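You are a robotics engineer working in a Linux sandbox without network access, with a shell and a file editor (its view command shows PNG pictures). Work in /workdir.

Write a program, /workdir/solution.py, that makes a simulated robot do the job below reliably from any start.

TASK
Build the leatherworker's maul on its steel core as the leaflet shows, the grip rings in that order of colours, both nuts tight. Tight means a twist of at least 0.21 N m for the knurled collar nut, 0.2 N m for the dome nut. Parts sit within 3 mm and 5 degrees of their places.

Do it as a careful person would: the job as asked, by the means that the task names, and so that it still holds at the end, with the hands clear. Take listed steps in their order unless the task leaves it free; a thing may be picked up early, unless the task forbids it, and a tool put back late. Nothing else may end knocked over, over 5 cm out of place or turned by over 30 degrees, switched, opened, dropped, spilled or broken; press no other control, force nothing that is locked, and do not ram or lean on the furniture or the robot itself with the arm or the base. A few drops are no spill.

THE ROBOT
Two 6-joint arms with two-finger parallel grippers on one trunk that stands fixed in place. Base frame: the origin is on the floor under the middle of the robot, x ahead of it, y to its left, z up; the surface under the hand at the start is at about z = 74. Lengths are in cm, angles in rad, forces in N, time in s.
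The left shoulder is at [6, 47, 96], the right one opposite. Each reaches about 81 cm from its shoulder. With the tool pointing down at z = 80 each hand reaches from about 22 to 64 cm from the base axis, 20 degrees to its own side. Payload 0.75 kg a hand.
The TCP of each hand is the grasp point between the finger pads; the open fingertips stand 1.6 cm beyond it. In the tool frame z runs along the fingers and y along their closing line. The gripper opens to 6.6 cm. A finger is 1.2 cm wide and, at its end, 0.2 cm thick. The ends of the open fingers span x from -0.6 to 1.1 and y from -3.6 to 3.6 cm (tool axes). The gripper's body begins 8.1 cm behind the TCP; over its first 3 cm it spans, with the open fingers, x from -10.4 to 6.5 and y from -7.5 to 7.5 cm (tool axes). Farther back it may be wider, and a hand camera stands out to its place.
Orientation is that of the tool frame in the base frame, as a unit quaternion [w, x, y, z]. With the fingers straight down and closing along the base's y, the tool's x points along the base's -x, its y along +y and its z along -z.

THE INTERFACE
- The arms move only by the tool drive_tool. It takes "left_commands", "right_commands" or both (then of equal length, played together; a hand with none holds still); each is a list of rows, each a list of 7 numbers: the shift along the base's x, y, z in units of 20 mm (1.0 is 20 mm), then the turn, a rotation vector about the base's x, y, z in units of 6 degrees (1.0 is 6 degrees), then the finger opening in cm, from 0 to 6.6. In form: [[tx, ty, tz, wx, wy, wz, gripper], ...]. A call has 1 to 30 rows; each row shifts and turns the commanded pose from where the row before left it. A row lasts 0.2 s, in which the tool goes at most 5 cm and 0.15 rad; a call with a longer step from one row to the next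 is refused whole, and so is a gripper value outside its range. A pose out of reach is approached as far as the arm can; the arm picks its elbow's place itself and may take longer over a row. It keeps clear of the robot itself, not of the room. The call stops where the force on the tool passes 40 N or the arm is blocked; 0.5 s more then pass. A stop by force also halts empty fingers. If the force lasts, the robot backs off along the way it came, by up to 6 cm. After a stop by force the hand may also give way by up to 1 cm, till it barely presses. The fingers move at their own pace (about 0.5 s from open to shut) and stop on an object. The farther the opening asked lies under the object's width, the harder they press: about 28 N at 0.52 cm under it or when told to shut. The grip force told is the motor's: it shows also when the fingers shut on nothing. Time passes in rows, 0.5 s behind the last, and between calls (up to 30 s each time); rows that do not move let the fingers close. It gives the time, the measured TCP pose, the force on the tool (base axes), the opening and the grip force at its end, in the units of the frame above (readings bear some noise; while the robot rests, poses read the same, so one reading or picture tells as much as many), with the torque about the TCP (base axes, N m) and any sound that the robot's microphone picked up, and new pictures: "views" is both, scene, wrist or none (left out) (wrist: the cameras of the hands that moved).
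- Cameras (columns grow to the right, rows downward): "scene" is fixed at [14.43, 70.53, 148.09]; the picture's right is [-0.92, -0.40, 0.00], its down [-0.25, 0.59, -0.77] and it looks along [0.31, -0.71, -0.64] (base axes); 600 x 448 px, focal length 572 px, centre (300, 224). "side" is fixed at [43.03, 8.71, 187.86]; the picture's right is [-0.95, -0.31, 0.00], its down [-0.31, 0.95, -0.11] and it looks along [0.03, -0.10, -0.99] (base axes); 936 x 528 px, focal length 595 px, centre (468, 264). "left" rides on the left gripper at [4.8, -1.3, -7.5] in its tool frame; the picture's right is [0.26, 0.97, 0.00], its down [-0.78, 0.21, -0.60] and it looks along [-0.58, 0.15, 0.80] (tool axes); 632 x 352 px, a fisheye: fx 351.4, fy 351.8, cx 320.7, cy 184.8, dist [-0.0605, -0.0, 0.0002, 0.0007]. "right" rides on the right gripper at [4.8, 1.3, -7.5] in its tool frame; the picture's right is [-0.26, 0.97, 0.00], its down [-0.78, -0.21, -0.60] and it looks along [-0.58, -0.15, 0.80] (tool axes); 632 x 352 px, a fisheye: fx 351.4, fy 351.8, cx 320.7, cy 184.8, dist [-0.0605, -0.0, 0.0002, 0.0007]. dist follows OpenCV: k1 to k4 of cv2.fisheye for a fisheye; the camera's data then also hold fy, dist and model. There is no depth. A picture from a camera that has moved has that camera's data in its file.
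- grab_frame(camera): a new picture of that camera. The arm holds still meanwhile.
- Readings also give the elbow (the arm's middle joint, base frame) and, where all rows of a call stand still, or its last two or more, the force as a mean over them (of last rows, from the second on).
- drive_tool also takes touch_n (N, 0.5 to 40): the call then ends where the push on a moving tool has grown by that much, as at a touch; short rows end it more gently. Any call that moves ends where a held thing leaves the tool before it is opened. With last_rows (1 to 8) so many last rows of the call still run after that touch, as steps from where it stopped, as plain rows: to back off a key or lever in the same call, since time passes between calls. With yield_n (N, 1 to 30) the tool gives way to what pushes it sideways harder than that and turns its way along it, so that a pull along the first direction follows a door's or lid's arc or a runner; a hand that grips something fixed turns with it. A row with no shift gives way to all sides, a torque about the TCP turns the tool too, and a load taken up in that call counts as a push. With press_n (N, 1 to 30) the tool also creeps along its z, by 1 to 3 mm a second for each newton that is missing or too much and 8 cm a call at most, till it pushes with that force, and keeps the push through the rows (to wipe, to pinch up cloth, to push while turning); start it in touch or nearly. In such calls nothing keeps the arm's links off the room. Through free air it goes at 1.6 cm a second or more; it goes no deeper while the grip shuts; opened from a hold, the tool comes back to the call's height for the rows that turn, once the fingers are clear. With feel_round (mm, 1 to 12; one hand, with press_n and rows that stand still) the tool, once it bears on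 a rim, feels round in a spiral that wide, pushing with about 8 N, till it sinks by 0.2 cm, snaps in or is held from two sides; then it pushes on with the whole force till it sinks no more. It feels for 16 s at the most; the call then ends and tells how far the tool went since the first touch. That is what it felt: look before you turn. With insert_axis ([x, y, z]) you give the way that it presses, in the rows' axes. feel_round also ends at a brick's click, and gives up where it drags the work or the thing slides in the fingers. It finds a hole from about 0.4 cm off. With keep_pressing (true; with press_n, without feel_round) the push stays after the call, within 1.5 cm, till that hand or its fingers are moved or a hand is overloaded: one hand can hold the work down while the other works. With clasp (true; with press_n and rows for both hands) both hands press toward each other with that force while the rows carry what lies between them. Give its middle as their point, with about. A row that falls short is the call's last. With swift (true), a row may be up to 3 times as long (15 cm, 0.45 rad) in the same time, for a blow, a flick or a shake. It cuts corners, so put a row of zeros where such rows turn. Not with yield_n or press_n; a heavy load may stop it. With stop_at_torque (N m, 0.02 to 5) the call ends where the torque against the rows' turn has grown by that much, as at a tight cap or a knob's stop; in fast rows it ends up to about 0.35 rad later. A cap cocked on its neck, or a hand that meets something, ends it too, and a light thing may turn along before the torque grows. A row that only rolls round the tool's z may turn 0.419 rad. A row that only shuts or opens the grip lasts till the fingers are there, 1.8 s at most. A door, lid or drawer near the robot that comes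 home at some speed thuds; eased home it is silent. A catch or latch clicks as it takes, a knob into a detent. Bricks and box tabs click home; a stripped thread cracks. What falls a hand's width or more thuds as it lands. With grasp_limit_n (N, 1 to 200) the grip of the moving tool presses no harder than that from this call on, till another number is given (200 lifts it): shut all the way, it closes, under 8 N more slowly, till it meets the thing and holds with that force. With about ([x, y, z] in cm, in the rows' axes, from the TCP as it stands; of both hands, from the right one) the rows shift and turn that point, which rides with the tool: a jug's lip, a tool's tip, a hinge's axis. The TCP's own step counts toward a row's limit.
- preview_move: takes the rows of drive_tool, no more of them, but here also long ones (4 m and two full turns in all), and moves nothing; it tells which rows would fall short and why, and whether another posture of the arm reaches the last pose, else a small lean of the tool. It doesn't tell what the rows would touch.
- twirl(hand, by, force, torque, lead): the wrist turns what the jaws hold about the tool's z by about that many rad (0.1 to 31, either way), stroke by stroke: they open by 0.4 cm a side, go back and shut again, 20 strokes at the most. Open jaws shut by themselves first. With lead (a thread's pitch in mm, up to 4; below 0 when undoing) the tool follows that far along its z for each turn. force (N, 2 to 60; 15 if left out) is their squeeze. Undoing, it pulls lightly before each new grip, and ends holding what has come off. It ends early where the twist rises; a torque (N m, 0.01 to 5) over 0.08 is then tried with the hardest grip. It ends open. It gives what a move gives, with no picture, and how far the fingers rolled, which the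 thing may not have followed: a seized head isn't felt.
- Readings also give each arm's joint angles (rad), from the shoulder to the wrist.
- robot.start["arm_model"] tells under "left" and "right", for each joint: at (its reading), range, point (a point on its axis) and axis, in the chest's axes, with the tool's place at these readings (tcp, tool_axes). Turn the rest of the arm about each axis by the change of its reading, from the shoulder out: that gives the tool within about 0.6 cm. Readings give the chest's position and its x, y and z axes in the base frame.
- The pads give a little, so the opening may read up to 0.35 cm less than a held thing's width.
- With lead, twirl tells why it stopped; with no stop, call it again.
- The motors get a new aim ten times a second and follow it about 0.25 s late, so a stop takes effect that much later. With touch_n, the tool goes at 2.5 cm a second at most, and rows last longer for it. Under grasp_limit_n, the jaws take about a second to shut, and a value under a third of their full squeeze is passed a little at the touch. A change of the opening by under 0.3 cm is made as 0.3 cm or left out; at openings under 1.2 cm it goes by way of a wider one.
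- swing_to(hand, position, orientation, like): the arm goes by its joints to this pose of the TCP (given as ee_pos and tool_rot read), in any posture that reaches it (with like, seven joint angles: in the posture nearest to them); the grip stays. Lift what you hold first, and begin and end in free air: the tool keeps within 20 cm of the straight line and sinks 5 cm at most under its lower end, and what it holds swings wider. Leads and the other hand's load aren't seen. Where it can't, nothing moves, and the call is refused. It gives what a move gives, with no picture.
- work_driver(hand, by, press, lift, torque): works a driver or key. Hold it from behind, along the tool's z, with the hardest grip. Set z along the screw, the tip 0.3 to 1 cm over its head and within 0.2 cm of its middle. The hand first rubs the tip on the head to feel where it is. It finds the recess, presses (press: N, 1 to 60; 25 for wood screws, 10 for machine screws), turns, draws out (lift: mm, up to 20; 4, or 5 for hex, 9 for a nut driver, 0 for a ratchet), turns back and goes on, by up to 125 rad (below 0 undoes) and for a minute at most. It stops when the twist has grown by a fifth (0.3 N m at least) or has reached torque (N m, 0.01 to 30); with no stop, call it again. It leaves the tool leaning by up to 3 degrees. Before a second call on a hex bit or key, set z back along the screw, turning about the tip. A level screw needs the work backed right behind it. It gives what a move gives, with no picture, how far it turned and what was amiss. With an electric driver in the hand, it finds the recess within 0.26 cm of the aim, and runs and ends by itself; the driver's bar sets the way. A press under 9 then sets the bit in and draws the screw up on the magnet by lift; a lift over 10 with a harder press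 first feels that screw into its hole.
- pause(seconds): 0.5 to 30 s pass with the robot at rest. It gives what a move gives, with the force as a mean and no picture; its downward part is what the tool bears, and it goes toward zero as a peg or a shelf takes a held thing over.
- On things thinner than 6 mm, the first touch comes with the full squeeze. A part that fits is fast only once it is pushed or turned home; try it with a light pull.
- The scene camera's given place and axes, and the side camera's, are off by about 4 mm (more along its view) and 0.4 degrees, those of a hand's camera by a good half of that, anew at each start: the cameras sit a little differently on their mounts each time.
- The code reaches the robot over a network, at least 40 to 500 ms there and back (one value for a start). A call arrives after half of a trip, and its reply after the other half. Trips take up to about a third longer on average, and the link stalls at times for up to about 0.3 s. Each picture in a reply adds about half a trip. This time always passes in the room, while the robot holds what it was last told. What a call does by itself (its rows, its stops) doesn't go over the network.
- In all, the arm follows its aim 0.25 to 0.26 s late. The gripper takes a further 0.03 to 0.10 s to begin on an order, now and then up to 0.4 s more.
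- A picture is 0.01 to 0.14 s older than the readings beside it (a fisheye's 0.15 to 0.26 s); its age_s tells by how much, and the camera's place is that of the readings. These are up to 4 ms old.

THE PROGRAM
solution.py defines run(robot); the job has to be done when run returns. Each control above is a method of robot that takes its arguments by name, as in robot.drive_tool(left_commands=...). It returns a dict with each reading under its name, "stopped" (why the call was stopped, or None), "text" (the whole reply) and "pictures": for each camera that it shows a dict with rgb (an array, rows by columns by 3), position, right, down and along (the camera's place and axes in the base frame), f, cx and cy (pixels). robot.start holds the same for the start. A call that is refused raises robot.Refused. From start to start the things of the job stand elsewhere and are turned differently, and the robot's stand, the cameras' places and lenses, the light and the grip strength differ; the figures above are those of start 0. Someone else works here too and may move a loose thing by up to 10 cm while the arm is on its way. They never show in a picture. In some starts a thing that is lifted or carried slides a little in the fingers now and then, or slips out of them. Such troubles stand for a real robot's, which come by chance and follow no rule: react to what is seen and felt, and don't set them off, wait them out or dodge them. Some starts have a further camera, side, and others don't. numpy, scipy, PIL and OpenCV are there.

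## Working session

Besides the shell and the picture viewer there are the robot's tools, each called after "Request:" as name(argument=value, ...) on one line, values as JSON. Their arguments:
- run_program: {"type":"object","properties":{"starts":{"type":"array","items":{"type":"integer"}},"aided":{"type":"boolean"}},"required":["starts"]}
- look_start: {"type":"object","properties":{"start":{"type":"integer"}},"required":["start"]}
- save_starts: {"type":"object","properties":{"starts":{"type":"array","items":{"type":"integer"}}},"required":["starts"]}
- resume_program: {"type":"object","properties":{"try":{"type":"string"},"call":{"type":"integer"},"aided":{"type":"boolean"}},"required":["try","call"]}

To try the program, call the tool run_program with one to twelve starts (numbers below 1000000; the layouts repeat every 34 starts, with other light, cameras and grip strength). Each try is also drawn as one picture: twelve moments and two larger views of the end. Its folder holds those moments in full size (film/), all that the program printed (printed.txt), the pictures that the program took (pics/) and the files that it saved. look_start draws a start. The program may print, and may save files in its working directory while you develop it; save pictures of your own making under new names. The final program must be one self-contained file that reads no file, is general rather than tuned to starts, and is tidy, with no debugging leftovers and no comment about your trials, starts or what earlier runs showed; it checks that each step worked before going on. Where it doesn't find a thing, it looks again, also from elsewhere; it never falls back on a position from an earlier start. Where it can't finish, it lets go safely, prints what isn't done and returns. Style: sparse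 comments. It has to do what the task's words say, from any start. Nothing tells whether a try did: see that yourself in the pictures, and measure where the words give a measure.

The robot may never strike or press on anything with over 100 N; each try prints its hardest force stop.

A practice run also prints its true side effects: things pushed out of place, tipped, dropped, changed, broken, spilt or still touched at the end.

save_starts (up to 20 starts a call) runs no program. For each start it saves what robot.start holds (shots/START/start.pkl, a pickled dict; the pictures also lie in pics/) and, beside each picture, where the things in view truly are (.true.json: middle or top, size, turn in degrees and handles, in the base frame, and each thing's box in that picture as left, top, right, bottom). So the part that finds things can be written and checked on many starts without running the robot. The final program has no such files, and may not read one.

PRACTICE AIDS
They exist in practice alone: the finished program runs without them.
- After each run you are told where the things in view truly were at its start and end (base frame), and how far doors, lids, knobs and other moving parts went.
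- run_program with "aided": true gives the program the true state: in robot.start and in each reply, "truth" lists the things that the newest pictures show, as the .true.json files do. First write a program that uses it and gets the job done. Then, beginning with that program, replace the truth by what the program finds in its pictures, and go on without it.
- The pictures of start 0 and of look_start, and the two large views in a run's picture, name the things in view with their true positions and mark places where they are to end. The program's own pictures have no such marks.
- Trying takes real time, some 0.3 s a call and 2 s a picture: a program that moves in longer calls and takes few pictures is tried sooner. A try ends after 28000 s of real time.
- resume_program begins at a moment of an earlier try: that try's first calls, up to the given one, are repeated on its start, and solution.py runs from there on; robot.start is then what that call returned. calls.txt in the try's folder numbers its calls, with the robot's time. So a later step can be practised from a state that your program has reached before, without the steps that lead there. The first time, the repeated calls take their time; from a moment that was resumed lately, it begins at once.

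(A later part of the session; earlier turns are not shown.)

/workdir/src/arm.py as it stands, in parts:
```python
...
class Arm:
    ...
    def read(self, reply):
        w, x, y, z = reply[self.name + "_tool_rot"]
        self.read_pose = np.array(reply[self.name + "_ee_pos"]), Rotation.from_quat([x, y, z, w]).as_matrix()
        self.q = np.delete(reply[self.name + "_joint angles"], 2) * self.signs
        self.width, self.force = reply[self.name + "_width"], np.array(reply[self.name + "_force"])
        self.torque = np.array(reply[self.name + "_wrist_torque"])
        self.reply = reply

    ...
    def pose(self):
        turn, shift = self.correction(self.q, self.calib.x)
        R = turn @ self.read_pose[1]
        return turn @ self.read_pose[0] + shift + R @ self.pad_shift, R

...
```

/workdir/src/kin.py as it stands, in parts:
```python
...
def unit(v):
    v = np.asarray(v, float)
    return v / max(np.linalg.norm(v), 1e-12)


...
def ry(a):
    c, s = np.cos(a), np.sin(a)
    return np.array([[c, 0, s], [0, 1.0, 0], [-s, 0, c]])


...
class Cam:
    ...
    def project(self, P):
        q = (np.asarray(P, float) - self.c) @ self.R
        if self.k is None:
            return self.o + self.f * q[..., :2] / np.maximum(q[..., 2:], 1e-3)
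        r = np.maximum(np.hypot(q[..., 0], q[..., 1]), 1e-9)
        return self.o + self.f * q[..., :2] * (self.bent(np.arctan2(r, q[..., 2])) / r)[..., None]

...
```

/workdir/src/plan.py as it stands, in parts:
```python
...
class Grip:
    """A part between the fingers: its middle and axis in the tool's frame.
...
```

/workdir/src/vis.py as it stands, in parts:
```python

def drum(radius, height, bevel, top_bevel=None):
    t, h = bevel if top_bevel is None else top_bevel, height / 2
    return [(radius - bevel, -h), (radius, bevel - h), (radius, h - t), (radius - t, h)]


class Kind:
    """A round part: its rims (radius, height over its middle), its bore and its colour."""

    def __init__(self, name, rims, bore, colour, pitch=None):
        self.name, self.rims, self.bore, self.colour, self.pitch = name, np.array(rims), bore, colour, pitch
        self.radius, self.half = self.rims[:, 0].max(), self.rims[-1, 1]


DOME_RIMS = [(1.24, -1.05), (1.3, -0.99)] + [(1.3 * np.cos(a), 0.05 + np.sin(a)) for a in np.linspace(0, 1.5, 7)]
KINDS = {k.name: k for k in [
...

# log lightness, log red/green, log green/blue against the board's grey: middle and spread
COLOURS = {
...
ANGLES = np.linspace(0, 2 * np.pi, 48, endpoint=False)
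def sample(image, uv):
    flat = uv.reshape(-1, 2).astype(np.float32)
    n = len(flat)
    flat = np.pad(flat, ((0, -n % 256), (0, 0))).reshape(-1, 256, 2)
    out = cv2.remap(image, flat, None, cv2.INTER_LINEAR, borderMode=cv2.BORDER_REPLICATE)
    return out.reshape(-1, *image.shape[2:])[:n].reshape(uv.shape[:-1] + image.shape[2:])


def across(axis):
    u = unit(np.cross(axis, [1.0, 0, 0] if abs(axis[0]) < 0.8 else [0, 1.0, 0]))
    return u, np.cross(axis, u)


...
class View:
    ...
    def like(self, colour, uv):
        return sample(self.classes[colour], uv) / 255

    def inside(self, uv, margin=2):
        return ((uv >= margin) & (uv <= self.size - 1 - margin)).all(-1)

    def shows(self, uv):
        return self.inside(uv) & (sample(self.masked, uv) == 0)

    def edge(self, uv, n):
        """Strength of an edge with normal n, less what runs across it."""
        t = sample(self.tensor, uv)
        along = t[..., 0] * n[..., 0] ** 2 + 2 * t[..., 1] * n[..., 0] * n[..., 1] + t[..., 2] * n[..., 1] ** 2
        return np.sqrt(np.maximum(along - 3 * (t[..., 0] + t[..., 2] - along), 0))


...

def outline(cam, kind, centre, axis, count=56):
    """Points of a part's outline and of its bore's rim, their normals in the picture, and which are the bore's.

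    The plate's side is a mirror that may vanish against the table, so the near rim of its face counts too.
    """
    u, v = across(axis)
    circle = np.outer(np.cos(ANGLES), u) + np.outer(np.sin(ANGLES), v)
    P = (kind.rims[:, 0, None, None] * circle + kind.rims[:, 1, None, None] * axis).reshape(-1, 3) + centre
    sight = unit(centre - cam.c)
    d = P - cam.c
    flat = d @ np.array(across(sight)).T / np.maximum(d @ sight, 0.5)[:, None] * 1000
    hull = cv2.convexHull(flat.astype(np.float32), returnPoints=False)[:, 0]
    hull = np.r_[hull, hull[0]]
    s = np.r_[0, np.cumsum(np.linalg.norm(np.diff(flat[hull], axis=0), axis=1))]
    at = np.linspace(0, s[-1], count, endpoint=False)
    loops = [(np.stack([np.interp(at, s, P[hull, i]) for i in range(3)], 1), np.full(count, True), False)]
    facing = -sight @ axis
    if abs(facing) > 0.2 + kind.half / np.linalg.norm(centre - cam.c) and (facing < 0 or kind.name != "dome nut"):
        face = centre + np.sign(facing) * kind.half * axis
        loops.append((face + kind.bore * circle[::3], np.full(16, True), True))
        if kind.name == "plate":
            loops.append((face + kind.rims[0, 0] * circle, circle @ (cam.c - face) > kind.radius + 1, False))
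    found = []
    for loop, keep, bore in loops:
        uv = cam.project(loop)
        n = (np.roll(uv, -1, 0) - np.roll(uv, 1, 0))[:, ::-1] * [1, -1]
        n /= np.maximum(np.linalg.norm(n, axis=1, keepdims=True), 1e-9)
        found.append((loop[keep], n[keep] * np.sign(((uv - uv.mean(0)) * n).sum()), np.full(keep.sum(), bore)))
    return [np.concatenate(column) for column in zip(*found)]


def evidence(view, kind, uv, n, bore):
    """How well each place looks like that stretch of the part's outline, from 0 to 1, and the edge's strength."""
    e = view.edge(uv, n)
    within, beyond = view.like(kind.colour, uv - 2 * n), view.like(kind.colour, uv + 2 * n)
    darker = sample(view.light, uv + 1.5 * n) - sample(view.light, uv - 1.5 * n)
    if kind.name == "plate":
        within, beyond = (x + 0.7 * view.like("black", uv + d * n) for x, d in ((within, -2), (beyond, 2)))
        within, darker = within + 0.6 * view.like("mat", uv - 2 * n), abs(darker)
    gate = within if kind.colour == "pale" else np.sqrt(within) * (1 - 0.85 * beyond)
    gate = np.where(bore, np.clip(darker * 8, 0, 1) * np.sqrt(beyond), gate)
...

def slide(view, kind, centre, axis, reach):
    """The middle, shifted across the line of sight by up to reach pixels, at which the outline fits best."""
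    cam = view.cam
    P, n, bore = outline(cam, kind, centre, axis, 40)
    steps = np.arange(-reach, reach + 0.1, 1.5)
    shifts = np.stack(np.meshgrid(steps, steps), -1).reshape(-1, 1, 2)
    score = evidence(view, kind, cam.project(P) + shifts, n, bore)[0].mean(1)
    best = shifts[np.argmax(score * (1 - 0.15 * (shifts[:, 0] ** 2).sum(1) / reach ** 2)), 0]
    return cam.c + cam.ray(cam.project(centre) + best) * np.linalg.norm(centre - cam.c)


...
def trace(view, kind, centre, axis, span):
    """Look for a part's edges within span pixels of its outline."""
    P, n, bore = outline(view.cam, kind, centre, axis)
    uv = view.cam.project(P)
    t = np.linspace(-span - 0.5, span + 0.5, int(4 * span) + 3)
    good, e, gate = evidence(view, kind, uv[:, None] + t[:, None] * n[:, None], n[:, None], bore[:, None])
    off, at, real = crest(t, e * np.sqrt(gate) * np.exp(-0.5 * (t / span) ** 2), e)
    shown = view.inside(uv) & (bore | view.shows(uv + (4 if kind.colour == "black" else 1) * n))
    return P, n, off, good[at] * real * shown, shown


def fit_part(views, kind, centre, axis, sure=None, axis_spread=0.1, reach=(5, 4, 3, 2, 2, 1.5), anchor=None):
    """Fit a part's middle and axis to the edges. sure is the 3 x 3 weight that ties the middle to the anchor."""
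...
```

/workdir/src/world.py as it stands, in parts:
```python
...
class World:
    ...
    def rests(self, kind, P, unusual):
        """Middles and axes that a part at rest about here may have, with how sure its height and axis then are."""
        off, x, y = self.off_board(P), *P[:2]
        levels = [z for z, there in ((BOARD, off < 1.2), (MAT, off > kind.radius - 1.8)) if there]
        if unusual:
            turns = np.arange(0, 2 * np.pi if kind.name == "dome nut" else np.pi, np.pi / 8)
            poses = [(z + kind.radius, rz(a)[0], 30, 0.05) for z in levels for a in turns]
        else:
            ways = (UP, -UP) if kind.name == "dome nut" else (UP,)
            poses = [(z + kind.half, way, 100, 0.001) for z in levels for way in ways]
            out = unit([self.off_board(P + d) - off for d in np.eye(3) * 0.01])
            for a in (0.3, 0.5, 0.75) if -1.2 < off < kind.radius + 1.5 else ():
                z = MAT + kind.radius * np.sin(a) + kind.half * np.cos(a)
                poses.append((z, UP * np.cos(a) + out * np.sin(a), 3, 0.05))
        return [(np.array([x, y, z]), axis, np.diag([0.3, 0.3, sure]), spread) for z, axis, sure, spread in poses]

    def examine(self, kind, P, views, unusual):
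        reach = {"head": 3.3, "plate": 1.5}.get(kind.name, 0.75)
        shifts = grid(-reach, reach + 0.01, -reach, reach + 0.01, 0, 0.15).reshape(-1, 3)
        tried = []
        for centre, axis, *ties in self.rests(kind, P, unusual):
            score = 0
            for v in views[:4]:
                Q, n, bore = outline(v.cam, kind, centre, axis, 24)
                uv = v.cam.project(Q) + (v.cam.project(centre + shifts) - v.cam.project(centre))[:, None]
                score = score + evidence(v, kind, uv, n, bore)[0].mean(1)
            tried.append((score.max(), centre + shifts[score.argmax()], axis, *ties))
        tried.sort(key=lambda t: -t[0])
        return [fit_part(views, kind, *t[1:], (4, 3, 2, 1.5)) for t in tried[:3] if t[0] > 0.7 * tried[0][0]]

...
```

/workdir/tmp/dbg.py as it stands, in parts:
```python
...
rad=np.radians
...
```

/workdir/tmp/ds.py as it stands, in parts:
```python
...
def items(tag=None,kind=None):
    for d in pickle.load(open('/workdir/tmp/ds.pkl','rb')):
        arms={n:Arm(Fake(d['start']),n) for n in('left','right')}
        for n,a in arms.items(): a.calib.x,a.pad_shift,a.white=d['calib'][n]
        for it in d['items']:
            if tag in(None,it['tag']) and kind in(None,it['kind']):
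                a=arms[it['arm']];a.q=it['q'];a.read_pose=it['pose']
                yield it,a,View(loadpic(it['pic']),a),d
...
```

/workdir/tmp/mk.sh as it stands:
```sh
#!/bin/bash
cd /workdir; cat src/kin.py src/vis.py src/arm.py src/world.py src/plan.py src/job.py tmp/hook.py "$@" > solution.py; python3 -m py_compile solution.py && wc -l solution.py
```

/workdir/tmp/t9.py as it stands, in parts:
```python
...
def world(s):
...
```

```bash
cd /workdir; python3 - <<'EOF'
s=open('src/vis.py').read()
a=s.index('def drum'); b=s.index('class Kind')
s=s[:a]+'''def drum(radius, height, bevel):
    h = height / 2
    return [(radius - bevel, -h), (radius, bevel - h), (radius, h - bevel), (radius - bevel, h)]


'''+s[b:]
a=s.index('DOME_RIMS ='); b=s.index('# log lightness')
s=s[:a]+'''DOME_RIMS = [(1.2, -1.05), (1.31, -0.94), (1.31, 0), (1.17, 0.45), (0.84, 0.8), (0.33, 1.0), (0.05, 1.05)]
KINDS = {k.name: k for k in [
    Kind("head", drum(2.8, 6.6, 0.16), 0.66, "pale"),
    Kind("plate", drum(2.3, 0.8, 0.07), 0.65, "pale"),
    Kind("collar nut", drum(1.63, 1.4, 0.13), 0.61, "brass", 0.175),
    Kind("black ring", drum(1.5, 1.1, 0.06), 0.46, "black"),
    Kind("brown ring", drum(1.6, 1.1, 0.06), 0.46, "brown"),
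    Kind("beige ring", drum(1.7, 1.1, 0.06), 0.46, "beige"),
    Kind("red ring", drum(1.7, 1.1, 0.06), 0.46, "red"),
    Kind("pommel", drum(1.8, 0.9, 0.2), 0.45, "brass"),
    Kind("dome nut", DOME_RIMS, 0.46, "brass", 0.125)]}
HEAD, PLATE, COLLAR, DOME = (KINDS[name] for name in ("head", "plate", "collar nut", "dome nut"))
SILHOUETTE, BORE, FACE = range(3)

'''+s[b:]
a=s.index('def outline'); b=s.index('def slide')
s=s[:a]+'''def outline(cam, kind, centre, axis, count=56):
    """Points on a part's edges, their normals in the picture, and the edge that each belongs to.

    The side of a metal part mirrors the table and may vanish against it, so the near rim of its face counts too.
    """
    u, v = across(axis)
    circle = np.outer(np.cos(ANGLES), u) + np.outer(np.sin(ANGLES), v)
    P = (kind.rims[:, 0, None, None] * circle + kind.rims[:, 1, None, None] * axis).reshape(-1, 3) + centre
    sight = unit(centre - cam.c)
    d = P - cam.c
    flat = d @ np.array(across(sight)).T / np.maximum(d @ sight, 0.5)[:, None] * 1000
    hull = cv2.convexHull(flat.astype(np.float32), returnPoints=False)[:, 0]
    hull = np.r_[hull, hull[0]]
    s = np.r_[0, np.cumsum(np.linalg.norm(np.diff(flat[hull], axis=0), axis=1))]
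    at = np.linspace(0, s[-1], count, endpoint=False)
    loops = [(np.stack([np.interp(at, s, P[hull, i]) for i in range(3)], 1), slice(None), SILHOUETTE)]
    way = -np.sign(sight @ axis)
    face = centre + way * kind.half * axis
    facing = way * axis @ unit(cam.c - face)
    if facing > 0.15 and (way < 0 or kind is not DOME):
        loops.append((face + kind.bore * circle[::3], slice(None), BORE))
        if kind is PLATE or kind.colour == "brass":
            loops.append((face + kind.rims[0, 0] * circle[::2], circle[::2] @ sight < -0.25, FACE))
    found = []
    for loop, keep, role in loops:
        uv = cam.project(loop)
        n = (np.roll(uv, -1, 0) - np.roll(uv, 1, 0))[:, ::-1] * [1, -1]
        n *= np.sign(((uv - uv.mean(0)) * n).sum()) / np.maximum(np.linalg.norm(n, axis=1, keepdims=True), 1e-9)
        found.append((loop[keep], n[keep], np.full(len(loop), role)[keep]))
    return [np.concatenate(column) for column in zip(*found)]


def evidence(view, kind, uv, n, role):
    """How well each place looks like that stretch of the part's edges, from 0 to 1, and the edge's strength."""
    e = view.edge(uv, n)
    within, beyond = view.like(kind.colour, uv - 2 * n), view.like(kind.colour, uv + 2 * n)
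    darker = sample(view.light, uv + 1.5 * n) - sample(view.light, uv - 1.5 * n)
    if kind is PLATE:
        within = within + 0.7 * view.like("black", uv - 2 * n) + 0.5 * view.like("mat", uv - 2 * n)
        beyond, darker = beyond + 0.7 * view.like("black", uv + 2 * n), abs(darker)
    gate = within if kind.colour == "pale" else np.sqrt(within) * (1 - 0.85 * beyond * (role == SILHOUETTE))
    gate = np.where(role == BORE, np.clip(darker * 8, 0, 1) * np.sqrt(beyond), gate)
    return gate * e / (e + 0.025) * view.inside(uv), e, gate


'''+s[b:]
s=s.replace("P, n, bore = outline","P, n, role = outline").replace("+ shifts, n, bore)","+ shifts, n, role)").replace("n[:, None], bore[:, None])","n[:, None], role[:, None])")
s=s.replace("(bore | view.shows(","((role != SILHOUETTE) | view.shows(")
open('src/vis.py','w').write(s)
s=open('src/world.py').read()
s=s.replace("Q, n, bore = outline","Q, n, role = outline").replace("uv, n, bore)[0]","uv, n, role)[0]").replace('kind.name == "dome nut"','kind is DOME')
open('src/world.py','w').write(s)
EOF
grep -n "bore" src/*.py | head -20
cat > tmp/u4.py <<'EOF'
exec(open('/workdir/tmp/ds.py').read().split("if __name__")[0])
last=None
for it,a,v,d in items('held',sys.argv[1] if len(sys.argv)>1 else None):
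    k=KINDS[it['kind']];p,R=a.pose();g=Grip(k,rad(it['tilt']));c=p+R@g.centre;o=[]
    for reach, turn in ((9, 0), (36, 0), (36, 0.25), (36, -0.25), (45, 0.5), (45, -0.5)):
        ax=R@ry(turn)@g.axis
        f=fit_part([v],k,slide(v,k,c,ax,reach),ax,3*np.eye(3),.1 if k is not DOME else .03,anchor=c);o.append(f)
    f=o[0];b=max(o,key=lambda f:f.score)
    dv=lambda f:'%s %s %.2f'%(((f.centre-p)@R-g.centre)@g.R.T,np.degrees(np.cross(g.axis,f.axis@R)).round(0),f.score)
    tr=[t[2] for t in it['truth'] if t[0] in k.name]
    print(it['run'][-7:],it['n'],k.name[:6],it['tilt'],dv(f),'tilt %.0f'%np.degrees(np.arccos(f.axis[2])),tr[:1],'ALT '+dv(b) if b.score>f.score+.04 else '')
EOF
python3 tmp/u4.py > tmp/u4.txt; grep -v " black\| brown\| beige\| red " tmp/u4.txt | cut -c1-150
```

```text
src/job.py:262:        """Bring the held part's bore over the core's tip."""
src/vis.py:9:    """A round part: its rims (radius, height over its middle), its bore and its colour."""
src/vis.py:11:    def __init__(self, name, rims, bore, colour, pitch=None):
src/vis.py:12:        self.name, self.rims, self.bore, self.colour, self.pitch = name, np.array(rims), bore, colour, pitch
src/vis.py:195:        loops.append((face + kind.bore * circle[::3], slice(None), BORE))
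_start0 7 head 30.0 [ 0.07  0.05 -0.22] [ 0. -0. -0.] 0.70 tilt 1 [0] 
_start0 8 head 30.0 [ 0.07  0.05 -0.22] [ 0. -0. -0.] 0.64 tilt 0 [1] 
_start0 10 head 60.0 [ 0.07 -0.1  -0.11] [-0.  1.  0.] 0.51 tilt 2 [0] 
_start0 13 head 65.0 [-0.07 -0.08  0.08] [-0.  1.  1.] 0.66 tilt 91 [89] 
_start0 14 head 65.0 [ 0.03 -0.11  0.02] [-0. -1.  1.] 0.55 tilt 2 [180] 
_start0 15 head 65.0 [-0.02 -0.08  0.1 ] [-0.  1.  1.] 0.63 tilt 1 [179] 
_start0 18 head 65.0 [-0.02 -0.08  0.11] [-0.  1.  1.] 0.65 tilt 2 [178] 
_start0 19 head 65.0 [ 0.01 -0.09 -0.  ] [-0.  0.  0.] 0.62 tilt 1 [180] 
_start0 27 plate 15.0 [-0.08  0.06  0.13] [-1.  1.  0.] 0.39 tilt 0 [0] 
_start0 28 plate 15.0 [-0.1   0.05  0.16] [-1.  1.  0.] 0.51 tilt 1 [1] 
_start0 35 plate 45.0 [ 0.08 -0.11  0.02] [ 1. -2. -1.] 0.51 tilt 1 [0] 
_start0 36 plate 45.0 [ 0.16 -0.11 -0.21] [ 0. -3. -0.] 0.64 tilt 36 [37] 
start11 6 head 60.0 [-0.14 -0.03 -0.08] [-0.  0.  0.] 0.62 tilt 1 [0] 
start11 7 head 60.0 [-0.13 -0.03 -0.09] [-0.  0.  0.] 0.47 tilt 1 [0] ALT [-0.17 -0.01 -0.19] [ 0. -2. -0.] 0.61
start11 8 head 60.0 [-0.12 -0.03 -0.09] [ 0.  1. -0.] 0.63 tilt 3 [2] 
start11 11 head 60.0 [-0.13 -0.03 -0.1 ] [ 0.  1. -0.] 0.66 tilt 3 [2] 
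start11 12 head 60.0 [-0.12 -0.03 -0.09] [-0.  0.  0.] 0.65 tilt 1 [0] 
start11 15 plate 45.0 [ 0.02 -0.03 -0.05] [-0. -0.  0.] 0.73 tilt 1 [1] 
start11 16 plate 45.0 [ 0.01 -0.03 -0.04] [ 0. -0. -0.] 0.68 tilt 21 [22] 
start12 6 head 65.0 [-0.12 -0.07 -0.01] [-0. -1.  0.] 0.54 tilt 1 [0] 
start12 7 head 65.0 [-0.14 -0.08 -0.01] [-0. -1.  0.] 0.58 tilt 1 [1] ALT [-0.12 -0.07  0.1 ] [-0.  0.  0.] 0.65
start12 8 head 65.0 [-0.03 -0.11  0.12] [-0.  1.  1.] 0.57 tilt 2 [0] 
start12 11 head 65.0 [-0.06 -0.08  0.12] [-0.  0.  1.] 0.58 tilt 2 [3] 
start12 12 head 65.0 [-0.1  -0.07 -0.01] [ 0. -1. -0.] 0.62 tilt 1 [1] 
start12 20 plate 45.0 [ 0.21 -0.08  0.06] [-0.  0.  0.] 0.77 tilt 1 [1] 
start12 21 plate 45.0 [ 0.19 -0.09  0.06] [-1.  0.  1.] 0.59 tilt 1 [0] 
start12 22 plate 45.0 [ 0.2  -0.09  0.06] [-1.  0.  1.] 0.63 tilt 1 [0] 
start12 25 plate 45.0 [ 0.19 -0.08  0.06] [-0.  0.  0.] 0.61 tilt 2 [2] 
start12 26 plate 45.0 [ 0.2  -0.09  0.05] [-0.  0.  0.] 0.66 tilt 0 [0] 
start12 29 collar 50.0 [-0.04 -0.08  0.01] [ 0. -0. -0.] 0.46 tilt 0 [0] 
start12 30 collar 50.0 [-0.04 -0.09  0.01] [-0.  0.  0.] 0.51 tilt 3 [3] 
start12 31 collar 50.0 [-0.04 -0.08  0.  ] [ 0.  0. -0.] 0.50 tilt 0 [1] 
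start12 34 collar 50.0 [-0.04 -0.08  0.  ] [ 0.  0. -0.] 0.46 tilt 2 [2] 
start12 35 collar 50.0 [-0.06 -0.07  0.01] [ 0.  0. -0.] 0.41 tilt 0 [1] 
start12 148 pommel 30.0 [-0.15 -0.07 -0.02] [-1. -2.  0.] 0.67 tilt 1 [1] 
start12 149 pommel 30.0 [-0.12 -0.08 -0.04] [-1. -3.  0.] 0.78 tilt 2 [2] 
start12 150 pommel 30.0 [-0.15 -0.08 -0.02] [-0. -3.  0.] 0.69 tilt 2 [2] 
start12 153 pommel 30.0 [-0.16 -0.07 -0.02] [-0. -3.  0.] 0.66 tilt 1 [1] 
start12 154 pommel 30.0 [-0.14 -0.08 -0.03] [-0. -3.  0.] 0.55 tilt 1 [1] 
start12 158 dome n 35.0 [ 0.21 -0.08 -0.05] [ 0.  1. -0.] 0.47 tilt 10 [1] 
start12 159 dome n 35.0 [ 0.15 -0.08 -0.02] [-0.  1.  0.] 0.46 tilt 5 [3] ALT [-0.08 -0.06  0.08] [ 0. 12. -0.] 0.51
start12 160 dome n 35.0 [ 0.16 -0.07 -0.03] [-0.  1.  0.] 0.52 tilt 8 [2] 
start12 163 dome n 35.0 [ 0.17 -0.08 -0.04] [-0.  0.  0.] 0.36 tilt 8 [0] 
start12 164 dome n 35.0 [ 0.08 -0.06 -0.01] [-0.  0.  0.] 0.49 tilt 5 [2] 
start12 167 dome n 35.0 [ 0.03 -0.07 -0.01] [-0.  0.  0.] 0.34 tilt 5 [0] 
start16 6 head 40.0 [-0.03  0.01 -0.07] [-0.  1.  0.] 0.68 tilt 2 [1] 
start16 7 head 40.0 [-0.03  0.01 -0.08] [-0.  2.  0.] 0.76 tilt 2 [1] 
start16 9 head 60.0 [-0.26 -0.07  0.03] [-0. -0.  0.] 0.33 tilt 2 [1] ALT [-0.23 -0.07  0.17] [-0.  1.  1.] 0.50
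start16 10 head 60.0 [-0.23 -0.07  0.07] [-0. -1.  0.] 0.46 tilt 3 [3] 
start16 11 head 60.0 [-0.26 -0.05  0.05] [-0. -1.  0.] 0.46 tilt 1 [1] 
start16 14 head 60.0 [-0.26 -0.05  0.05] [-0. -1.  0.] 0.51 tilt 1 [1] 
start16 15 head 60.0 [-0.26 -0.05  0.06] [ 0. -1. -0.] 0.59 tilt 1 [1] 
start16 19 plate 45.0 [-0.03 -0.06  0.09] [ 0.  1. -0.] 0.68 tilt 25 [25] 
start16 20 plate 45.0 [-0.04 -0.07  0.09] [ 0.  2. -0.] 0.60 tilt 0 [0] 
start16 21 plate 45.0 [-0.05 -0.07  0.09] [ 0.  2. -0.] 0.61 tilt 1 [1] 
start16 24 plate 45.0 [-0.04 -0.07  0.09] [ 0.  2. -0.] 0.59 tilt 2 [1] 
start16 25 plate 45.0 [-0.08 -0.06  0.1 ] [ 0.  2. -0.] 0.61 tilt 0 [1] 
_start2 6 head 65.0 [0.09 0.03 0.02] [-0. -2.  0.] 0.51 tilt 2 [1] 
_start2 7 head 65.0 [0.12 0.02 0.  ] [-0. -1.  1.] 0.54 tilt 2 [2] 
_start2 8 head 65.0 [ 0.1   0.03 -0.01] [-0. -1.  1.] 0.60 tilt 1 [2] 
_start2 11 head 65.0 [0.12 0.02 0.1 ] [-0. -0.  1.] 0.60 tilt 2 [2] 
_start2 12 head 65.0 [0.14 0.02 0.11] [-0. -1.  1.] 0.56 tilt 1 [1] 
_start2 15 plate 45.0 [-0.06  0.01  0.23] [-0. -0.  0.] 0.68 tilt 1 [0] 
_start2 16 plate 45.0 [ 0.   -0.01  0.21] [-0. -0.  0.] 0.57 tilt 0 [0] 
_start2 17 plate 45.0 [-0.01 -0.    0.21] [-0.  0.  0.] 0.60 tilt 0 [0] 
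_start2 20 plate 45.0 [-0.07  0.    0.23] [-0.  0.  0.] 0.56 tilt 2 [2] 
_start2 21 plate 45.0 [-0.1   0.01  0.24] [-0. -0.  0.] 0.59 tilt 0 [0] 
_start3 7 head 60.0 [-0.19 -0.01 -0.19] [ 0. -0. -1.] 0.62 tilt 1 [1] 
_start3 8 head 60.0 [-0.11 -0.   -0.11] [-0.  1.  0.] 0.32 tilt 1 [0] ALT [-0.13 -0.   -0.91] [ 0. -1. -0.] 0.65
_start3 9 head 60.0 [-0.1 -0.   0.1] [ 0. -1. -0.] 0.26 tilt 1 [1] ALT [-0.12 -0.01 -0.9 ] [ 0. -2. -0.] 0.63
_start3 12 head 60.0 [-0.1  -0.   -0.13] [ 0. -1. -0.] 0.30 tilt 2 [2] ALT [-0.1  -0.01 -0.92] [ 0. -1. -0.] 0.62
_start3 13 head 60.0 [-0.06  0.    0.02] [ 0.  1. -0.] 0.42 tilt 1 [0] 
_start3 16 plate 45.0 [-0.05 -0.    0.02] [-0. -0.  0.] 0.70 tilt 0 [0] 
_start3 17 plate 45.0 [-0.04 -0.01  0.01] [-0.  0.  0.] 0.65 tilt 1 [1] 
_start3 18 plate 45.0 [-0.12 -0.   -0.07] [-0. -2.  0.] 0.62 tilt 2 [2] 
_start3 21 plate 45.0 [-0.14  0.   -0.06] [-0. -2.  0.] 0.66 tilt 1 [1] 
_start3 22 plate 45.0 [-0.15 -0.   -0.06] [-0. -2.  0.] 0.57 tilt 1 [1] 
_start3 28 collar 40.0 [-0.24 -0.01  0.03] [-0.  1.  0.] 0.51 tilt 1 [1] 
_start3 29 collar 40.0 [-0.24 -0.01  0.02] [ 0.  1. -0.] 0.68 tilt 1 [0] 
_start3 30 collar 40.0 [-0.22 -0.02  0.01] [-0.  1.  0.] 0.59 tilt 0 [0] 
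_start3 33 collar 40.0 [-0.23 -0.02  0.02] [-0.  1.  0.] 0.61 tilt 2 [1] 
_start3 34 collar 40.0 [-0.26 -0.01  0.04] [-0.  1.  0.] 0.48 tilt 1 [1] 
_start3 147 pommel 45.0 [ 0.03 -0.01 -0.02] [-0. -1.  0.] 0.40 tilt 1 [1] 
_start3 148 pommel 45.0 [ 0.02 -0.02 -0.02] [ 0. -0. -0.] 0.56 tilt 1 [1] 
_start3 149 pommel 45.0 [-0.01 -0.01 -0.01] [ 0. -0. -0.] 0.50 tilt 1 [1] 
_start3 152 pommel 45.0 [-0.   -0.01 -0.02] [ 0. -0. -0.] 0.51 tilt 1 [1] 
_start3 153 pommel 45.0 [ 0.   -0.01 -0.02] [ 0. -1. -0.] 0.53 tilt 1 [1] 
_start3 156 pommel 45.0 [-0.01 -0.01 -0.02] [ 0. -1. -0.] 0.43 tilt 2 [2] 
_start3 157 pommel 45.0 [-0.01 -0.01 -0.02] [ 0. -1. -0.] 0.43 tilt 0 [0] 
_start3 161 dome n 30.0 [-0.07  0.01  0.13] [ 0. -1. -0.] 0.46 tilt 3 [0] 
_start3 162 dome n 30.0 [-0.04  0.    0.1 ] [ 0. -0. -0.] 0.48 tilt 5 [2] 
_start3 163 dome n 30.0 [-0.05  0.02  0.1 ] [ 0. -0. -0.] 0.27 tilt 5 [2] ALT [0.01 0.02 0.07] [ -0. -14.   0.] 0.33
_start3 166 dome n 30.0 [-0.24  0.05  0.16] [-0. -1.  0.] 0.27 tilt 13 [0] ALT [-0.1   0.    0.05] [  0. -14.  -0.] 0.32
_start3 167 dome n 30.0 [-0.2   0.04  0.12] [-0. -0.  0.] 0.23 tilt 29 [14] ALT [-0.07 -0.    0.02] [  0. -14.  -0.] 0.32
_start3 170 dome n 30.0 [-0.2   0.02  0.19] [ 0. -0. -0.] 0.37 tilt 4 [1] 
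_start3 171 dome n 30.0 [-0.14  0.    0.15] [ 0. -0. -0.] 0.43 tilt 5 [1] 
_start3 172 dome n 30.0 [-0.2   0.01  0.17] [ 0. -0. -0.] 0.27 tilt 4 [1] ALT [-0.11  0.02  0.13] [ -0. -14.   0.] 0.32
_start3 175 dome n 30.0 [-0.26  0.01  0.2 ] [-0. -0.  0.] 0.23 tilt 13 [5] ALT [-0.18  0.01  0.14] [ -0. -14.   0.] 0.31
_start3 176 dome n 30.0 [-0.25  0.02  0.2 ] [ 0. -0. -0.] 0.24 tilt 16 [8] ALT [-0.11 -0.    0.11] [  0. -14.  -0.] 0.31
_start3 179 dome n 30.0 [-0.37  0.02  0.25] [ 0. -1. -0.] 0.23 tilt 16 [0] ALT [-0.24  0.02  0.14] [ -0. -14.   0.] 0.33
start31 6 head 60.0 [ 0.25 -0.03  0.14] [ 0. -3. -1.] 0.57 tilt 2 [0] 
start31 7 head 60.0 [ 0.32 -0.03  0.1 ] [-0. -1.  0.] 0.55 tilt 1 [1] 
start31 8 head 60.0 [ 0.32 -0.04  0.1 ] [ 0. -1. -0.] 0.60 tilt 1 [0] 
start31 11 head 60.0 [ 0.32 -0.04  0.09] [ 0. -1. -0.] 0.59 tilt 2 [1] 
start31 12 head 60.0 [ 0.31 -0.04  0.1 ] [-0. -1.  0.] 0.50 tilt 1 [1] ALT [ 0.32 -0.04  0.26] [-0. -1.  0.] 0.56
start31 15 plate 45.0 [ 0.26 -0.04  0.03] [ 0. -0. -0.] 0.68 tilt 0 [0] 
start31 16 plate 45.0 [ 0.27 -0.04  0.03] [-0. -0.  0.] 0.58 tilt 1 [1] 
start31 17 plate 45.0 [ 0.27 -0.04  0.03] [ 0.  0. -0.] 0.64 tilt 0 [0] 
start31 20 plate 45.0 [ 0.27 -0.03  0.02] [ 0. -0. -0.] 0.61 tilt 1 [1] 
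start31 21 plate 45.0 [ 0.21 -0.02  0.04] [-0. -0.  0.] 0.57 tilt 0 [0] 
start31 24 collar 45.0 [ 0.17 -0.05 -0.07] [-0. -1.  0.] 0.43 tilt 1 [1] 
start31 25 collar 45.0 [ 0.21 -0.05 -0.09] [ 0. -1. -0.] 0.59 tilt 0 [1] 
start31 26 collar 45.0 [ 0.18 -0.05 -0.08] [-0. -1.  0.] 0.41 tilt 1 [1] 
start31 29 collar 45.0 [ 0.17 -0.05 -0.08] [-0. -1.  0.] 0.40 tilt 2 [1] 
start31 30 collar 45.0 [ 0.15 -0.04 -0.07] [ 0. -1. -0.] 0.38 tilt 1 [1] 
_start4 7 head 60.0 [ 0.06  0.04 -0.  ] [ 0.  0. -0.] 0.74 tilt 90 [90] 
_start4 8 head 60.0 [ 0.14  0.02 -0.11] [ 0. -1. -1.] 0.55 tilt 1 [180] 
_start4 9 head 60.0 [ 0.1   0.03 -0.01] [ 0.  0. -0.] 0.52 tilt 2 [179] 
_start4 12 head 60.0 [ 0.11  0.03 -0.01] [ 0.  0. -0.] 0.60 tilt 3 [177] 
_start4 13 head 60.0 [0.12 0.03 0.  ] [ 0.  0. -0.] 0.58 tilt 0 [180] 
_start4 19 plate 50.0 [0.22 0.03 0.16] [ 0.  1. -0.] 0.64 tilt 1 [0] 
_start4 20 plate 50.0 [0.3  0.02 0.14] [ 0.  1. -0.] 0.58 tilt 2 [1] 
_start4 21 plate 50.0 [0.28 0.04 0.14] [ 0.  1. -0.] 0.69 tilt 0 [0] 
_start4 24 plate 50.0 [0.24 0.04 0.15] [ 0.  1. -0.] 0.62 tilt 2 [1] 
_start4 25 plate 50.0 [0.22 0.05 0.14] [ 0.  0. -0.] 0.60 tilt 0 [0] 
_start4 28 collar 45.0 [0.1  0.02 0.03] [-0. -1.  0.] 0.47 tilt 1 [1] 
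_start4 29 collar 45.0 [0.09 0.03 0.04] [-0. -1.  0.] 0.53 tilt 0 [0] 
_start4 30 collar 45.0 [0.07 0.02 0.04] [-1. -1.  1.] 0.42 tilt 1 [1] 
_start4 33 collar 45.0 [0.09 0.02 0.04] [-0. -1.  0.] 0.42 tilt 5 [5] 
_start4 34 collar 45.0 [0.1  0.02 0.04] [-0. -1.  0.] 0.36 tilt 0 [0] 
```

```bash
cd /workdir; cat tmp/t10.py; cat tmp/tab.py; (python3 tmp/t9.py $(seq 0 16) > tmp/t9a.txt 2>&1 &  python3 tmp/t9.py $(seq 17 33) > tmp/t9b.txt 2>&1; wait); cat tmp/t9a.txt tmp/t9b.txt | cut -c1-330
```

```text
exec(open('/workdir/tmp/t9.py').read().split("if __name__")[0])
BODY[0]=box((-3, 2), (-7.6, 7.6), (-9.9, -7.8))
for s,P in ((7,(58.2,-9.3)),(9,(62.4,-9.6)),(26,(64.5,-3.6))):
    W,arms=world(s);pl=Planner(W,arms)
    part=min(W.parts,key=lambda p:np.linalg.norm(p.centre[:2]-P))
    print(s,part.kind.name,part.centre,'core',W.core.x[:2],[(p.kind.name,p.centre[:2].round(1).tolist()) for p in W.parts if 0<np.linalg.norm(p.centre-part.centre)<12])
    room=Room(W,part);full=Room(W)
    tips=np.array([[x,y,1.6] for x in TIP for y in(-.25,.25)])
    t0=time.time()
    for a in range(0,360,30):
      d=rz(rad(a))[:,0];best=[]
      for arm in arms:
        b=np.arctan2(*(part.centre-arm.shoulder)[1::-1])
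        for off in range(-75,76,15):
          for tilt in range(20,71,10):
            for roll in range(0,360,30):
              R=tool(b+rad(off),rad(tilt))@rz(rad(roll));c=tips@R.T;low=c.mean(0);low[2]=c[:,2].min()
              foot=np.r_[part.centre[:2],75.2+.3]
              qs=[arm.solve(foot+d*k-low,R) for k in(-part.kind.radius-1.3,-part.kind.radius,3-part.kind.radius)]
              st=max(strain(q) for q in qs)
              if st<2:
                best.append((round(min(r.gap(arm,q,0,floor=0.7) for r,q in zip((full,room,room),qs)),2),arm.name[0],off,tilt,roll,round(st,1)))
      new=Fit(part.kind,part.centre+3*d,UP)
      print('  ',a,'%.1f'%pl.takes(new,12,part)[0],len(pl.lifts(new,part)),[tuple(v if isinstance(v,str) else float(v) for v in b) for b in sorted(best,key=lambda b:-b[0])[:3]])
    print(time.time()-t0)
import json,glob
def things(s):
    out={}
    for f in glob.glob(f'/workdir/shots/{s}/pics/*.true.json'):
        for t in json.load(open(f))['things']:
            if 'centre' in t and 'tilt' in t: out[(t['name'],tuple(t['centre']))]=t
    return list(out.values())
if __name__=='__main__':
  import numpy as np
  for s in range(26,34):
    T=things(s)
    core=[t['centre'] for t in T if t['name']=='maul core']; b=[t for t in T if t['name']=='maul board']
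    print(s,len(T),'core',core,'board',[(x['centre'],x['yaw']) for x in b], end=' ')
    for t in T:
        if t['name'] in('maul core','maul board'): continue
        if t['tilt']>2: print('|',t['name'].split()[-1],t['centre'],t['tilt'],end=' ')
    print()
  names=set()
  for s in range(34):
    for t in things(s): names.add((t['name'],tuple(t['size'])))
  print(sorted(names))
  for s in range(34):
    T=[t for t in things(s) if t['name'] not in ('maul board',)]
    P=np.array([t['centre'][:2] for t in T]);R=np.array([t['size'][0]/2 for t in T])
    D=np.linalg.norm(P[:,None]-P[None],axis=2)-R[:,None]-R[None]+np.eye(len(P))*99
    i,j=np.unravel_index(D.argmin(),D.shape)
    reach=np.minimum(np.linalg.norm(P-[6,47],axis=1),np.linalg.norm(P-[6,-47],axis=1))
    print(s,'gap %.1f'%D.min(),T[i]['name'][-8:],'/',T[j]['name'][-8:],'reach %.0f'%reach.max(),T[reach.argmax()]['name'][-8:],P[reach.argmax()], 'x',P[:,0].min(),P[:,0].max(),'y',P[:,1].min(),P[:,1].max())
  for t in json.load(open('/workdir/shots/16/pics/000_scene.true.json'))['things']:
    if 'tilt' not in t: print(t)
0 4s hea>l30(0.4):60(1.6) pla>l15(0.3):45(2.1) col:45(1.6)[75:60,-60] bla:35(1.2) bro>l0(0.6):35(1.0) bei:35(0.8) red:30(0.9) bei:30(0.7) red>l15(0.6):30(0.6) bei:50(2.6) bro>l50(3.0):30(1.0) bla>l15(0.4):30(0.8) pom:30(2.3) dom>r-140(1.5):45(1.8)[80:68,-68]
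1 4s hea:60(1.7) pla:45(3.2) col:45(1.9)[75:68,-68] bla>l50(2.2):35(1.6) bro:50(3.7) bei:35(1.2) red:35(0.8) bei:50(2.8) red>l30(1.9):30(0.6) bei:35(3.4) bro>l15(0.4):30(0.8) bla>l15(0.5):30(0.9) pom:60(5.0) dom:30(1.8)[80:75,-75]
2 4s hea:60(2.7) pla:45(1.8) col:40(2.1)[75:60,-60] bla:40(1.4) bro:40(1.3) bei:35(1.0) red:30(0.8) bei>l15(0.5):30(0.6) red>l15(0.4):30(0.6) bei>l15(0.4):30(0.6) bro>l15(0.4):30(0.8) bla>l-40(2.1):30(0.9) pom:40(0.8) dom:30(1.4)[80:68,-68]
3 4s hea:60(2.6) pla:45(1.8) col:40(2.2)[75:75,-75] bla:35(1.1) bro:40(1.2) bei:35(1.2) red:30(0.7) bei:35(3.5) red>l15(0.4):30(0.6) bei>l30(0.5):30(0.6) bro>l15(0.4):30(0.8) bla>l15(0.5):30(0.8) pom:45(0.9) dom:30(1.7)[80:75,-75]
4 4s hea:60(1.7) pla:45(1.8) col:45(1.8)[75:60,-60] bla:45(2.6) bro:35(1.3) bei:60(2.7) red:30(0.7) bei>l15(2.2):30(0.6) red>l15(0.5):30(0.6) bei>l15(0.4):30(0.6) bro>l15(0.4):30(0.8) bla>l15(0.4):30(0.8) pom:30(0.7) dom:30(1.4)[80:68,-68]
5 4s hea>l40(0.5):60(1.6) pla:45(1.9) col:45(2.1)[75:60,-60] bla:35(1.4) bro:35(1.2) bei:35(1.1) red:45(0.9) bei:45(2.2) red>l15(0.4):30(0.7) bei>l0(0.7):30(0.6) bro>l15(0.4):30(0.8) bla>l15(0.5):30(0.8) pom>l40(0.8):30(0.6) dom:30(1.4)[80:68,-68]
6 4s hea>l30(0.4):60(1.7) pla:45(3.2) col:50(4.2)[75:60,-60] bla:40(1.4) bro:35(1.3) bei:45(1.1) red:30(0.8) bei>l0(0.6):30(0.6) red>l15(0.4):30(0.6) bei>l15(0.4):30(0.6) bro:45(2.2) bla>l15(0.5):30(0.8) pom:40(0.9) dom:30(1.5)[80:68,-68]
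7 4s hea:60(1.7) pla:45(2.1) col FAIL [58.2 -9.3 75.9] inf[75:75,-75] bla:35(1.6) bro:40(1.1) bei:40(0.9) red:30(0.7) bei>l15(0.4):30(0.6) red:30(0.7) bei>l15(0.5):30(0.6) bro>l15(0.4):30(0.8) bla:45(1.8) pom:45(2.2) dom:30(2.1)[80:75,-75]
8 4s hea:60(2.5) pla:45(1.9) col:40(3.6)[75:75,-75] bla:60(4.0) bro:35(1.2) bei:40(1.3) red:40(0.9) bei:50(2.7) red>l15(0.4):30(0.6) bei>l0(0.6):30(0.6) bro:30(1.1) bla>l30(0.6):30(0.8) pom:30(0.8) dom:40(1.6)[80:75,-75]
9 4s hea:60(1.7) pla:45(2.0) col:50(2.0)[70:68,-68] bla:35(2.8) bro:35(2.4) bei:35(1.0) red>l30(2.3):30(0.6) bei>l15(0.4):30(0.6) red FAIL [62.4 -9.6 75.7] inf bei>l15(0.4):30(0.6) bro>l15(0.9):30(0.8) bla>l40(0.6):30(0.8) pom:35(1.2) dom:50(1.7)[80:75,-75]
10 4s hea:60(2.7) pla:45(2.2) col:45(1.9)[75:75,-75] bla:35(1.1) bro:35(1.3) bei:40(1.3) red:30(0.7) bei:30(0.9) red>l15(0.4):30(0.6) bei:45(2.5) bro>l15(0.6):30(0.8) bla:30(1.0) pom:45(0.9) dom:40(1.6)[80:75,-75]
11 4s hea:60(1.7) pla:45(2.0) col:45(1.9)[75:75,-75] bla:35(1.6) bro:40(2.5) bei:40(0.9) red:40(1.0) bei:30(0.8) red>l15(1.4):30(0.6) bei>l15(0.4):30(0.6) bro:45(2.7) bla>l15(0.4):30(0.8) pom:45(0.9) dom:30(1.7)[80:75,-75]
12 4s hea:65(2.2) pla:45(2.2) col:50(2.2)[75:75,-75] bla:35(1.1) bro:40(1.3) bei:35(0.9) red:45(2.0) bei:30(1.1) red:30(2.8) bei>l30(0.5):30(0.6) bro:45(1.3) bla>l15(0.6):30(0.8) pom:30(0.6) dom:45(1.7)[80:75,-75]
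13 3s hea:60(4.6) pla:45(1.9) col:45(2.2)[75:60,-60] bla:45(1.3) bro:35(1.2) bei:35(1.6) red:30(0.7) bei>l15(0.4):30(0.6) red:50(2.5) bei>l15(0.4):30(0.6) bro>l15(0.4):30(0.8) bla>l15(0.6):30(0.9) pom:30(0.6) dom:30(1.7)[80:68,-68]
14 4s hea:65(1.9) pla:45(2.2) col:40(2.1)[75:75,-75] bla:40(1.6) bro:35(1.3) bei:35(1.0) red:30(2.0) bei:30(1.1) red>l15(0.5):30(0.6) bei>l15(0.4):30(0.6) bro>l15(0.4):30(0.8) bla:30(2.4) pom:30(0.6) dom:30(1.5)[80:75,-75]
15 4s hea:65(5.3) pla:45(2.0) col:45(1.9)[75:60,-60] bla:35(1.5) bro:35(1.2) bei:35(2.7) red:45(1.4) bei>l15(0.4):30(0.6) red>l15(0.4):30(0.6) bei>l15(0.4):30(0.6) bro>l15(0.4):30(0.8) bla>l15(1.7):30(0.8) pom:30(0.6) dom:45(1.6)[80:68,-68]
16 4s hea>l40(0.5):60(1.9) pla:45(3.9) col:70(3.8)[75:60,-60] bla:35(1.4) bro:35(0.9) bei:50(1.2) red:45(0.9) bei>l15(0.7):30(0.6) red:50(3.4) bei>l15(0.7):30(0.6) bro>l15(0.4):30(0.8) bla>l0(0.5):30(1.1) pom:30(0.9) dom:45(1.6)[80:68,-68]
17 4s hea>l15(0.3):60(1.6) pla:45(1.8) col:40(2.1)[75:60,-60] bla:40(1.7) bro:35(1.5) bei:35(1.2) red:30(0.7) bei>l15(0.5):30(0.6) red>l15(0.4):30(0.6) bei>l30(1.8):30(0.6) bro>l15(0.4):30(0.8) bla>l15(1.8):30(0.9) pom:30(1.8) dom:30(1.7)[80:68,-68]
18 4s hea:65(2.1) pla:45(3.4) col:45(5.1)[80:75,-75] bla:35(1.7) bro:35(1.4) bei:35(1.2) red:30(0.7) bei:30(1.4) red:45(1.1) bei:30(2.1) bro:45(1.5) bla>l30(1.0):30(0.8) pom:40(0.8) dom:30(1.5)[80:75,-75]
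19 4s hea:65(2.4) pla:45(2.0) col:45(2.4)[75:60,-60] bla:35(1.7) bro:45(1.0) bei:35(1.2) red:60(3.3) bei>l15(0.4):30(0.6) red>l0(0.6):30(0.7) bei>l15(0.4):30(0.6) bro>l15(0.4):30(0.8) bla:50(4.2) pom>l50(1.4):50(0.9) dom:40(1.8)[80:68,-68]
20 4s hea:60(2.5) pla:45(2.2) col:40(1.8)[75:75,-75] bla:35(1.5) bro:35(1.6) bei:45(1.3) red:30(1.0) bei>l15(0.4):30(0.6) red>l30(0.5):30(0.6) bei>l15(0.4):30(0.6) bro:30(2.4) bla:45(2.6) pom:30(1.1) dom:30(1.8)[80:75,-75]
21 4s hea:60(2.3) pla:45(1.9) col:40(5.1)[75:75,-75] bla:35(1.6) bro:35(1.3) bei:35(0.8) red:40(1.4) bei:40(1.3) red>l15(0.4):30(0.6) bei:45(2.4) bro>l15(0.4):30(0.8) bla:50(2.9) pom:30(0.6) dom:30(1.5)[80:75,-75]
22 4s hea:60(4.3) pla:45(3.1) col:40(2.1)[75:60,-60] bla>l40(0.9):35(1.3) bro:35(1.4) bei:45(1.0) red:30(1.0) bei>l15(0.4):30(0.6) red>l15(0.4):30(0.6) bei>l15(0.5):30(0.6) bro:40(4.6) bla>l15(0.4):30(0.8) pom:30(2.8) dom>r-135(1.6):50(2.2)[80:68,-68]
23 4s hea>l40(0.7):60(1.9) pla:45(3.0) col:50(3.7)[75:60,-60] bla:35(1.4) bro:35(1.2) bei:50(1.9) red:30(1.0) bei>l30(1.8):30(0.6) red>l15(0.5):30(0.6) bei>l15(0.4):30(0.6) bro>l15(0.4):30(0.8) bla>l15(0.4):30(0.8) pom>l30(0.5):30(0.6) dom:30(1.3)[80:68,-68]
24 4s hea:65(5.5) pla>l30(0.4):45(2.0) col:40(2.6)[75:60,-60] bla:40(1.4) bro:45(1.0) bei:35(1.0) red:30(0.7) bei>l15(0.4):30(0.6) red>l15(0.5):30(0.6) bei>l15(0.6):30(0.6) bro>l15(0.4):30(0.8) bla:40(4.9) pom:30(0.6) dom>r-140(1.5):45(1.8)[80:68,-68]
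25 4s hea:65(2.0) pla:45(2.2) col:40(1.8)[75:60,-60] bla:35(1.2) bro:50(1.3) bei:35(0.9) red:60(3.5) bei>l15(0.4):30(0.6) red>l15(0.4):30(0.6) bei>l15(0.5):30(0.6) bro>l15(0.5):30(0.8) bla>l15(0.4):30(0.8) pom:60(5.0) dom:30(1.5)[80:68,-68]
26 4s hea:60(2.0) pla:45(2.0) col:40(2.1)[70:60,-60] bla:45(1.5) bro:40(1.2) bei:35(1.1) red:35(1.7) bei>l15(1.9):30(0.6) red>l15(0.4):30(0.6) bei>l15(0.7):30(0.6) bro>l15(0.4):30(0.9) bla>l30(0.5):30(0.9) pom:30(0.6) dom FAIL [64.5 -3.6 76.2] inf[80:68,-68]
27 4s hea:60(1.7) pla:45(2.1) col:60(3.7)[75:60,-60] bla:35(1.1) bro:50(1.3) bei:40(0.9) red:30(1.1) bei>l0(0.6):30(0.6) red>l15(1.8):30(0.6) bei>l15(0.4):30(0.6) bro>l15(0.5):30(0.9) bla>l15(0.4):30(0.8) pom:50(2.4) dom:30(1.4)[80:68,-68]
28 4s hea:60(2.5) pla:45(3.3) col:45(3.1)[75:75,-75] bla:35(2.7) bro:40(1.0) bei:35(0.8) red:30(1.0) bei:30(0.7) red>l30(0.5):30(0.6) bei:30(2.1) bro>l15(0.4):30(0.8) bla>l15(0.4):30(0.8) pom:30(0.9) dom:35(2.0)[80:75,-75]
29 4s hea>l50(0.7):60(1.7) pla:50(4.1) col:45(2.0)[75:60,-60] bla>l15(0.4):35(1.3) bro:45(1.0) bei:35(1.2) red:30(0.8) bei>l0(0.6):30(0.7) red>l15(0.4):30(0.6) bei>l15(0.4):30(0.6) bro>l15(0.4):30(0.8) bla>l15(0.7):30(0.8) pom:45(1.0) dom:30(1.8)[80:68,-68]
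30 3s hea:60(2.3) pla:50(2.0) col:40(2.2)[75:75,-75] bla:40(1.3) bro:35(0.8) bei:35(1.2) red:40(1.3) bei>l15(2.3):30(0.6) red:60(5.7) bei>l15(0.4):30(0.6) bro:60(5.4) bla:35(1.2) pom:45(1.1) dom:40(1.5)[80:75,-75]
31 4s hea:60(3.6) pla:45(3.1) col:40(2.1)[75:68,-68] bla:40(1.4) bro:50(1.3) bei:35(1.0) red:45(1.1) bei>l15(0.4):30(0.6) red>l15(0.4):30(0.6) bei>l15(0.4):30(0.6) bro:45(2.9) bla>l15(0.9):30(0.9) pom:30(0.7) dom:30(1.5)[80:75,-75]
32 4s hea:60(1.7) pla:45(1.7) col:40(1.9)[75:60,-60] bla>l40(1.1):35(1.4) bro:35(1.2) bei:40(1.0) red:30(0.7) bei>l15(0.5):30(0.7) red>l15(2.3):30(0.6) bei>l15(0.4):30(0.6) bro>l15(1.1):30(0.9) bla>l15(0.5):30(0.8) pom>l15(0.4):30(0.6) dom:30(1.3)[80:68,-68]
33 4s hea:60(1.7) pla:45(2.1) col:40(2.2)[75:68,-68] bla:35(1.7) bro:35(1.3) bei:40(0.9) red:40(1.1) bei>l15(0.4):30(0.6) red>l15(0.5):30(0.6) bei>l15(0.4):30(0.6) bro>l15(1.9):30(0.9) bla>l15(0.4):30(0.8) pom:30(0.9) dom:45(1.7)[80:75,-75]
```

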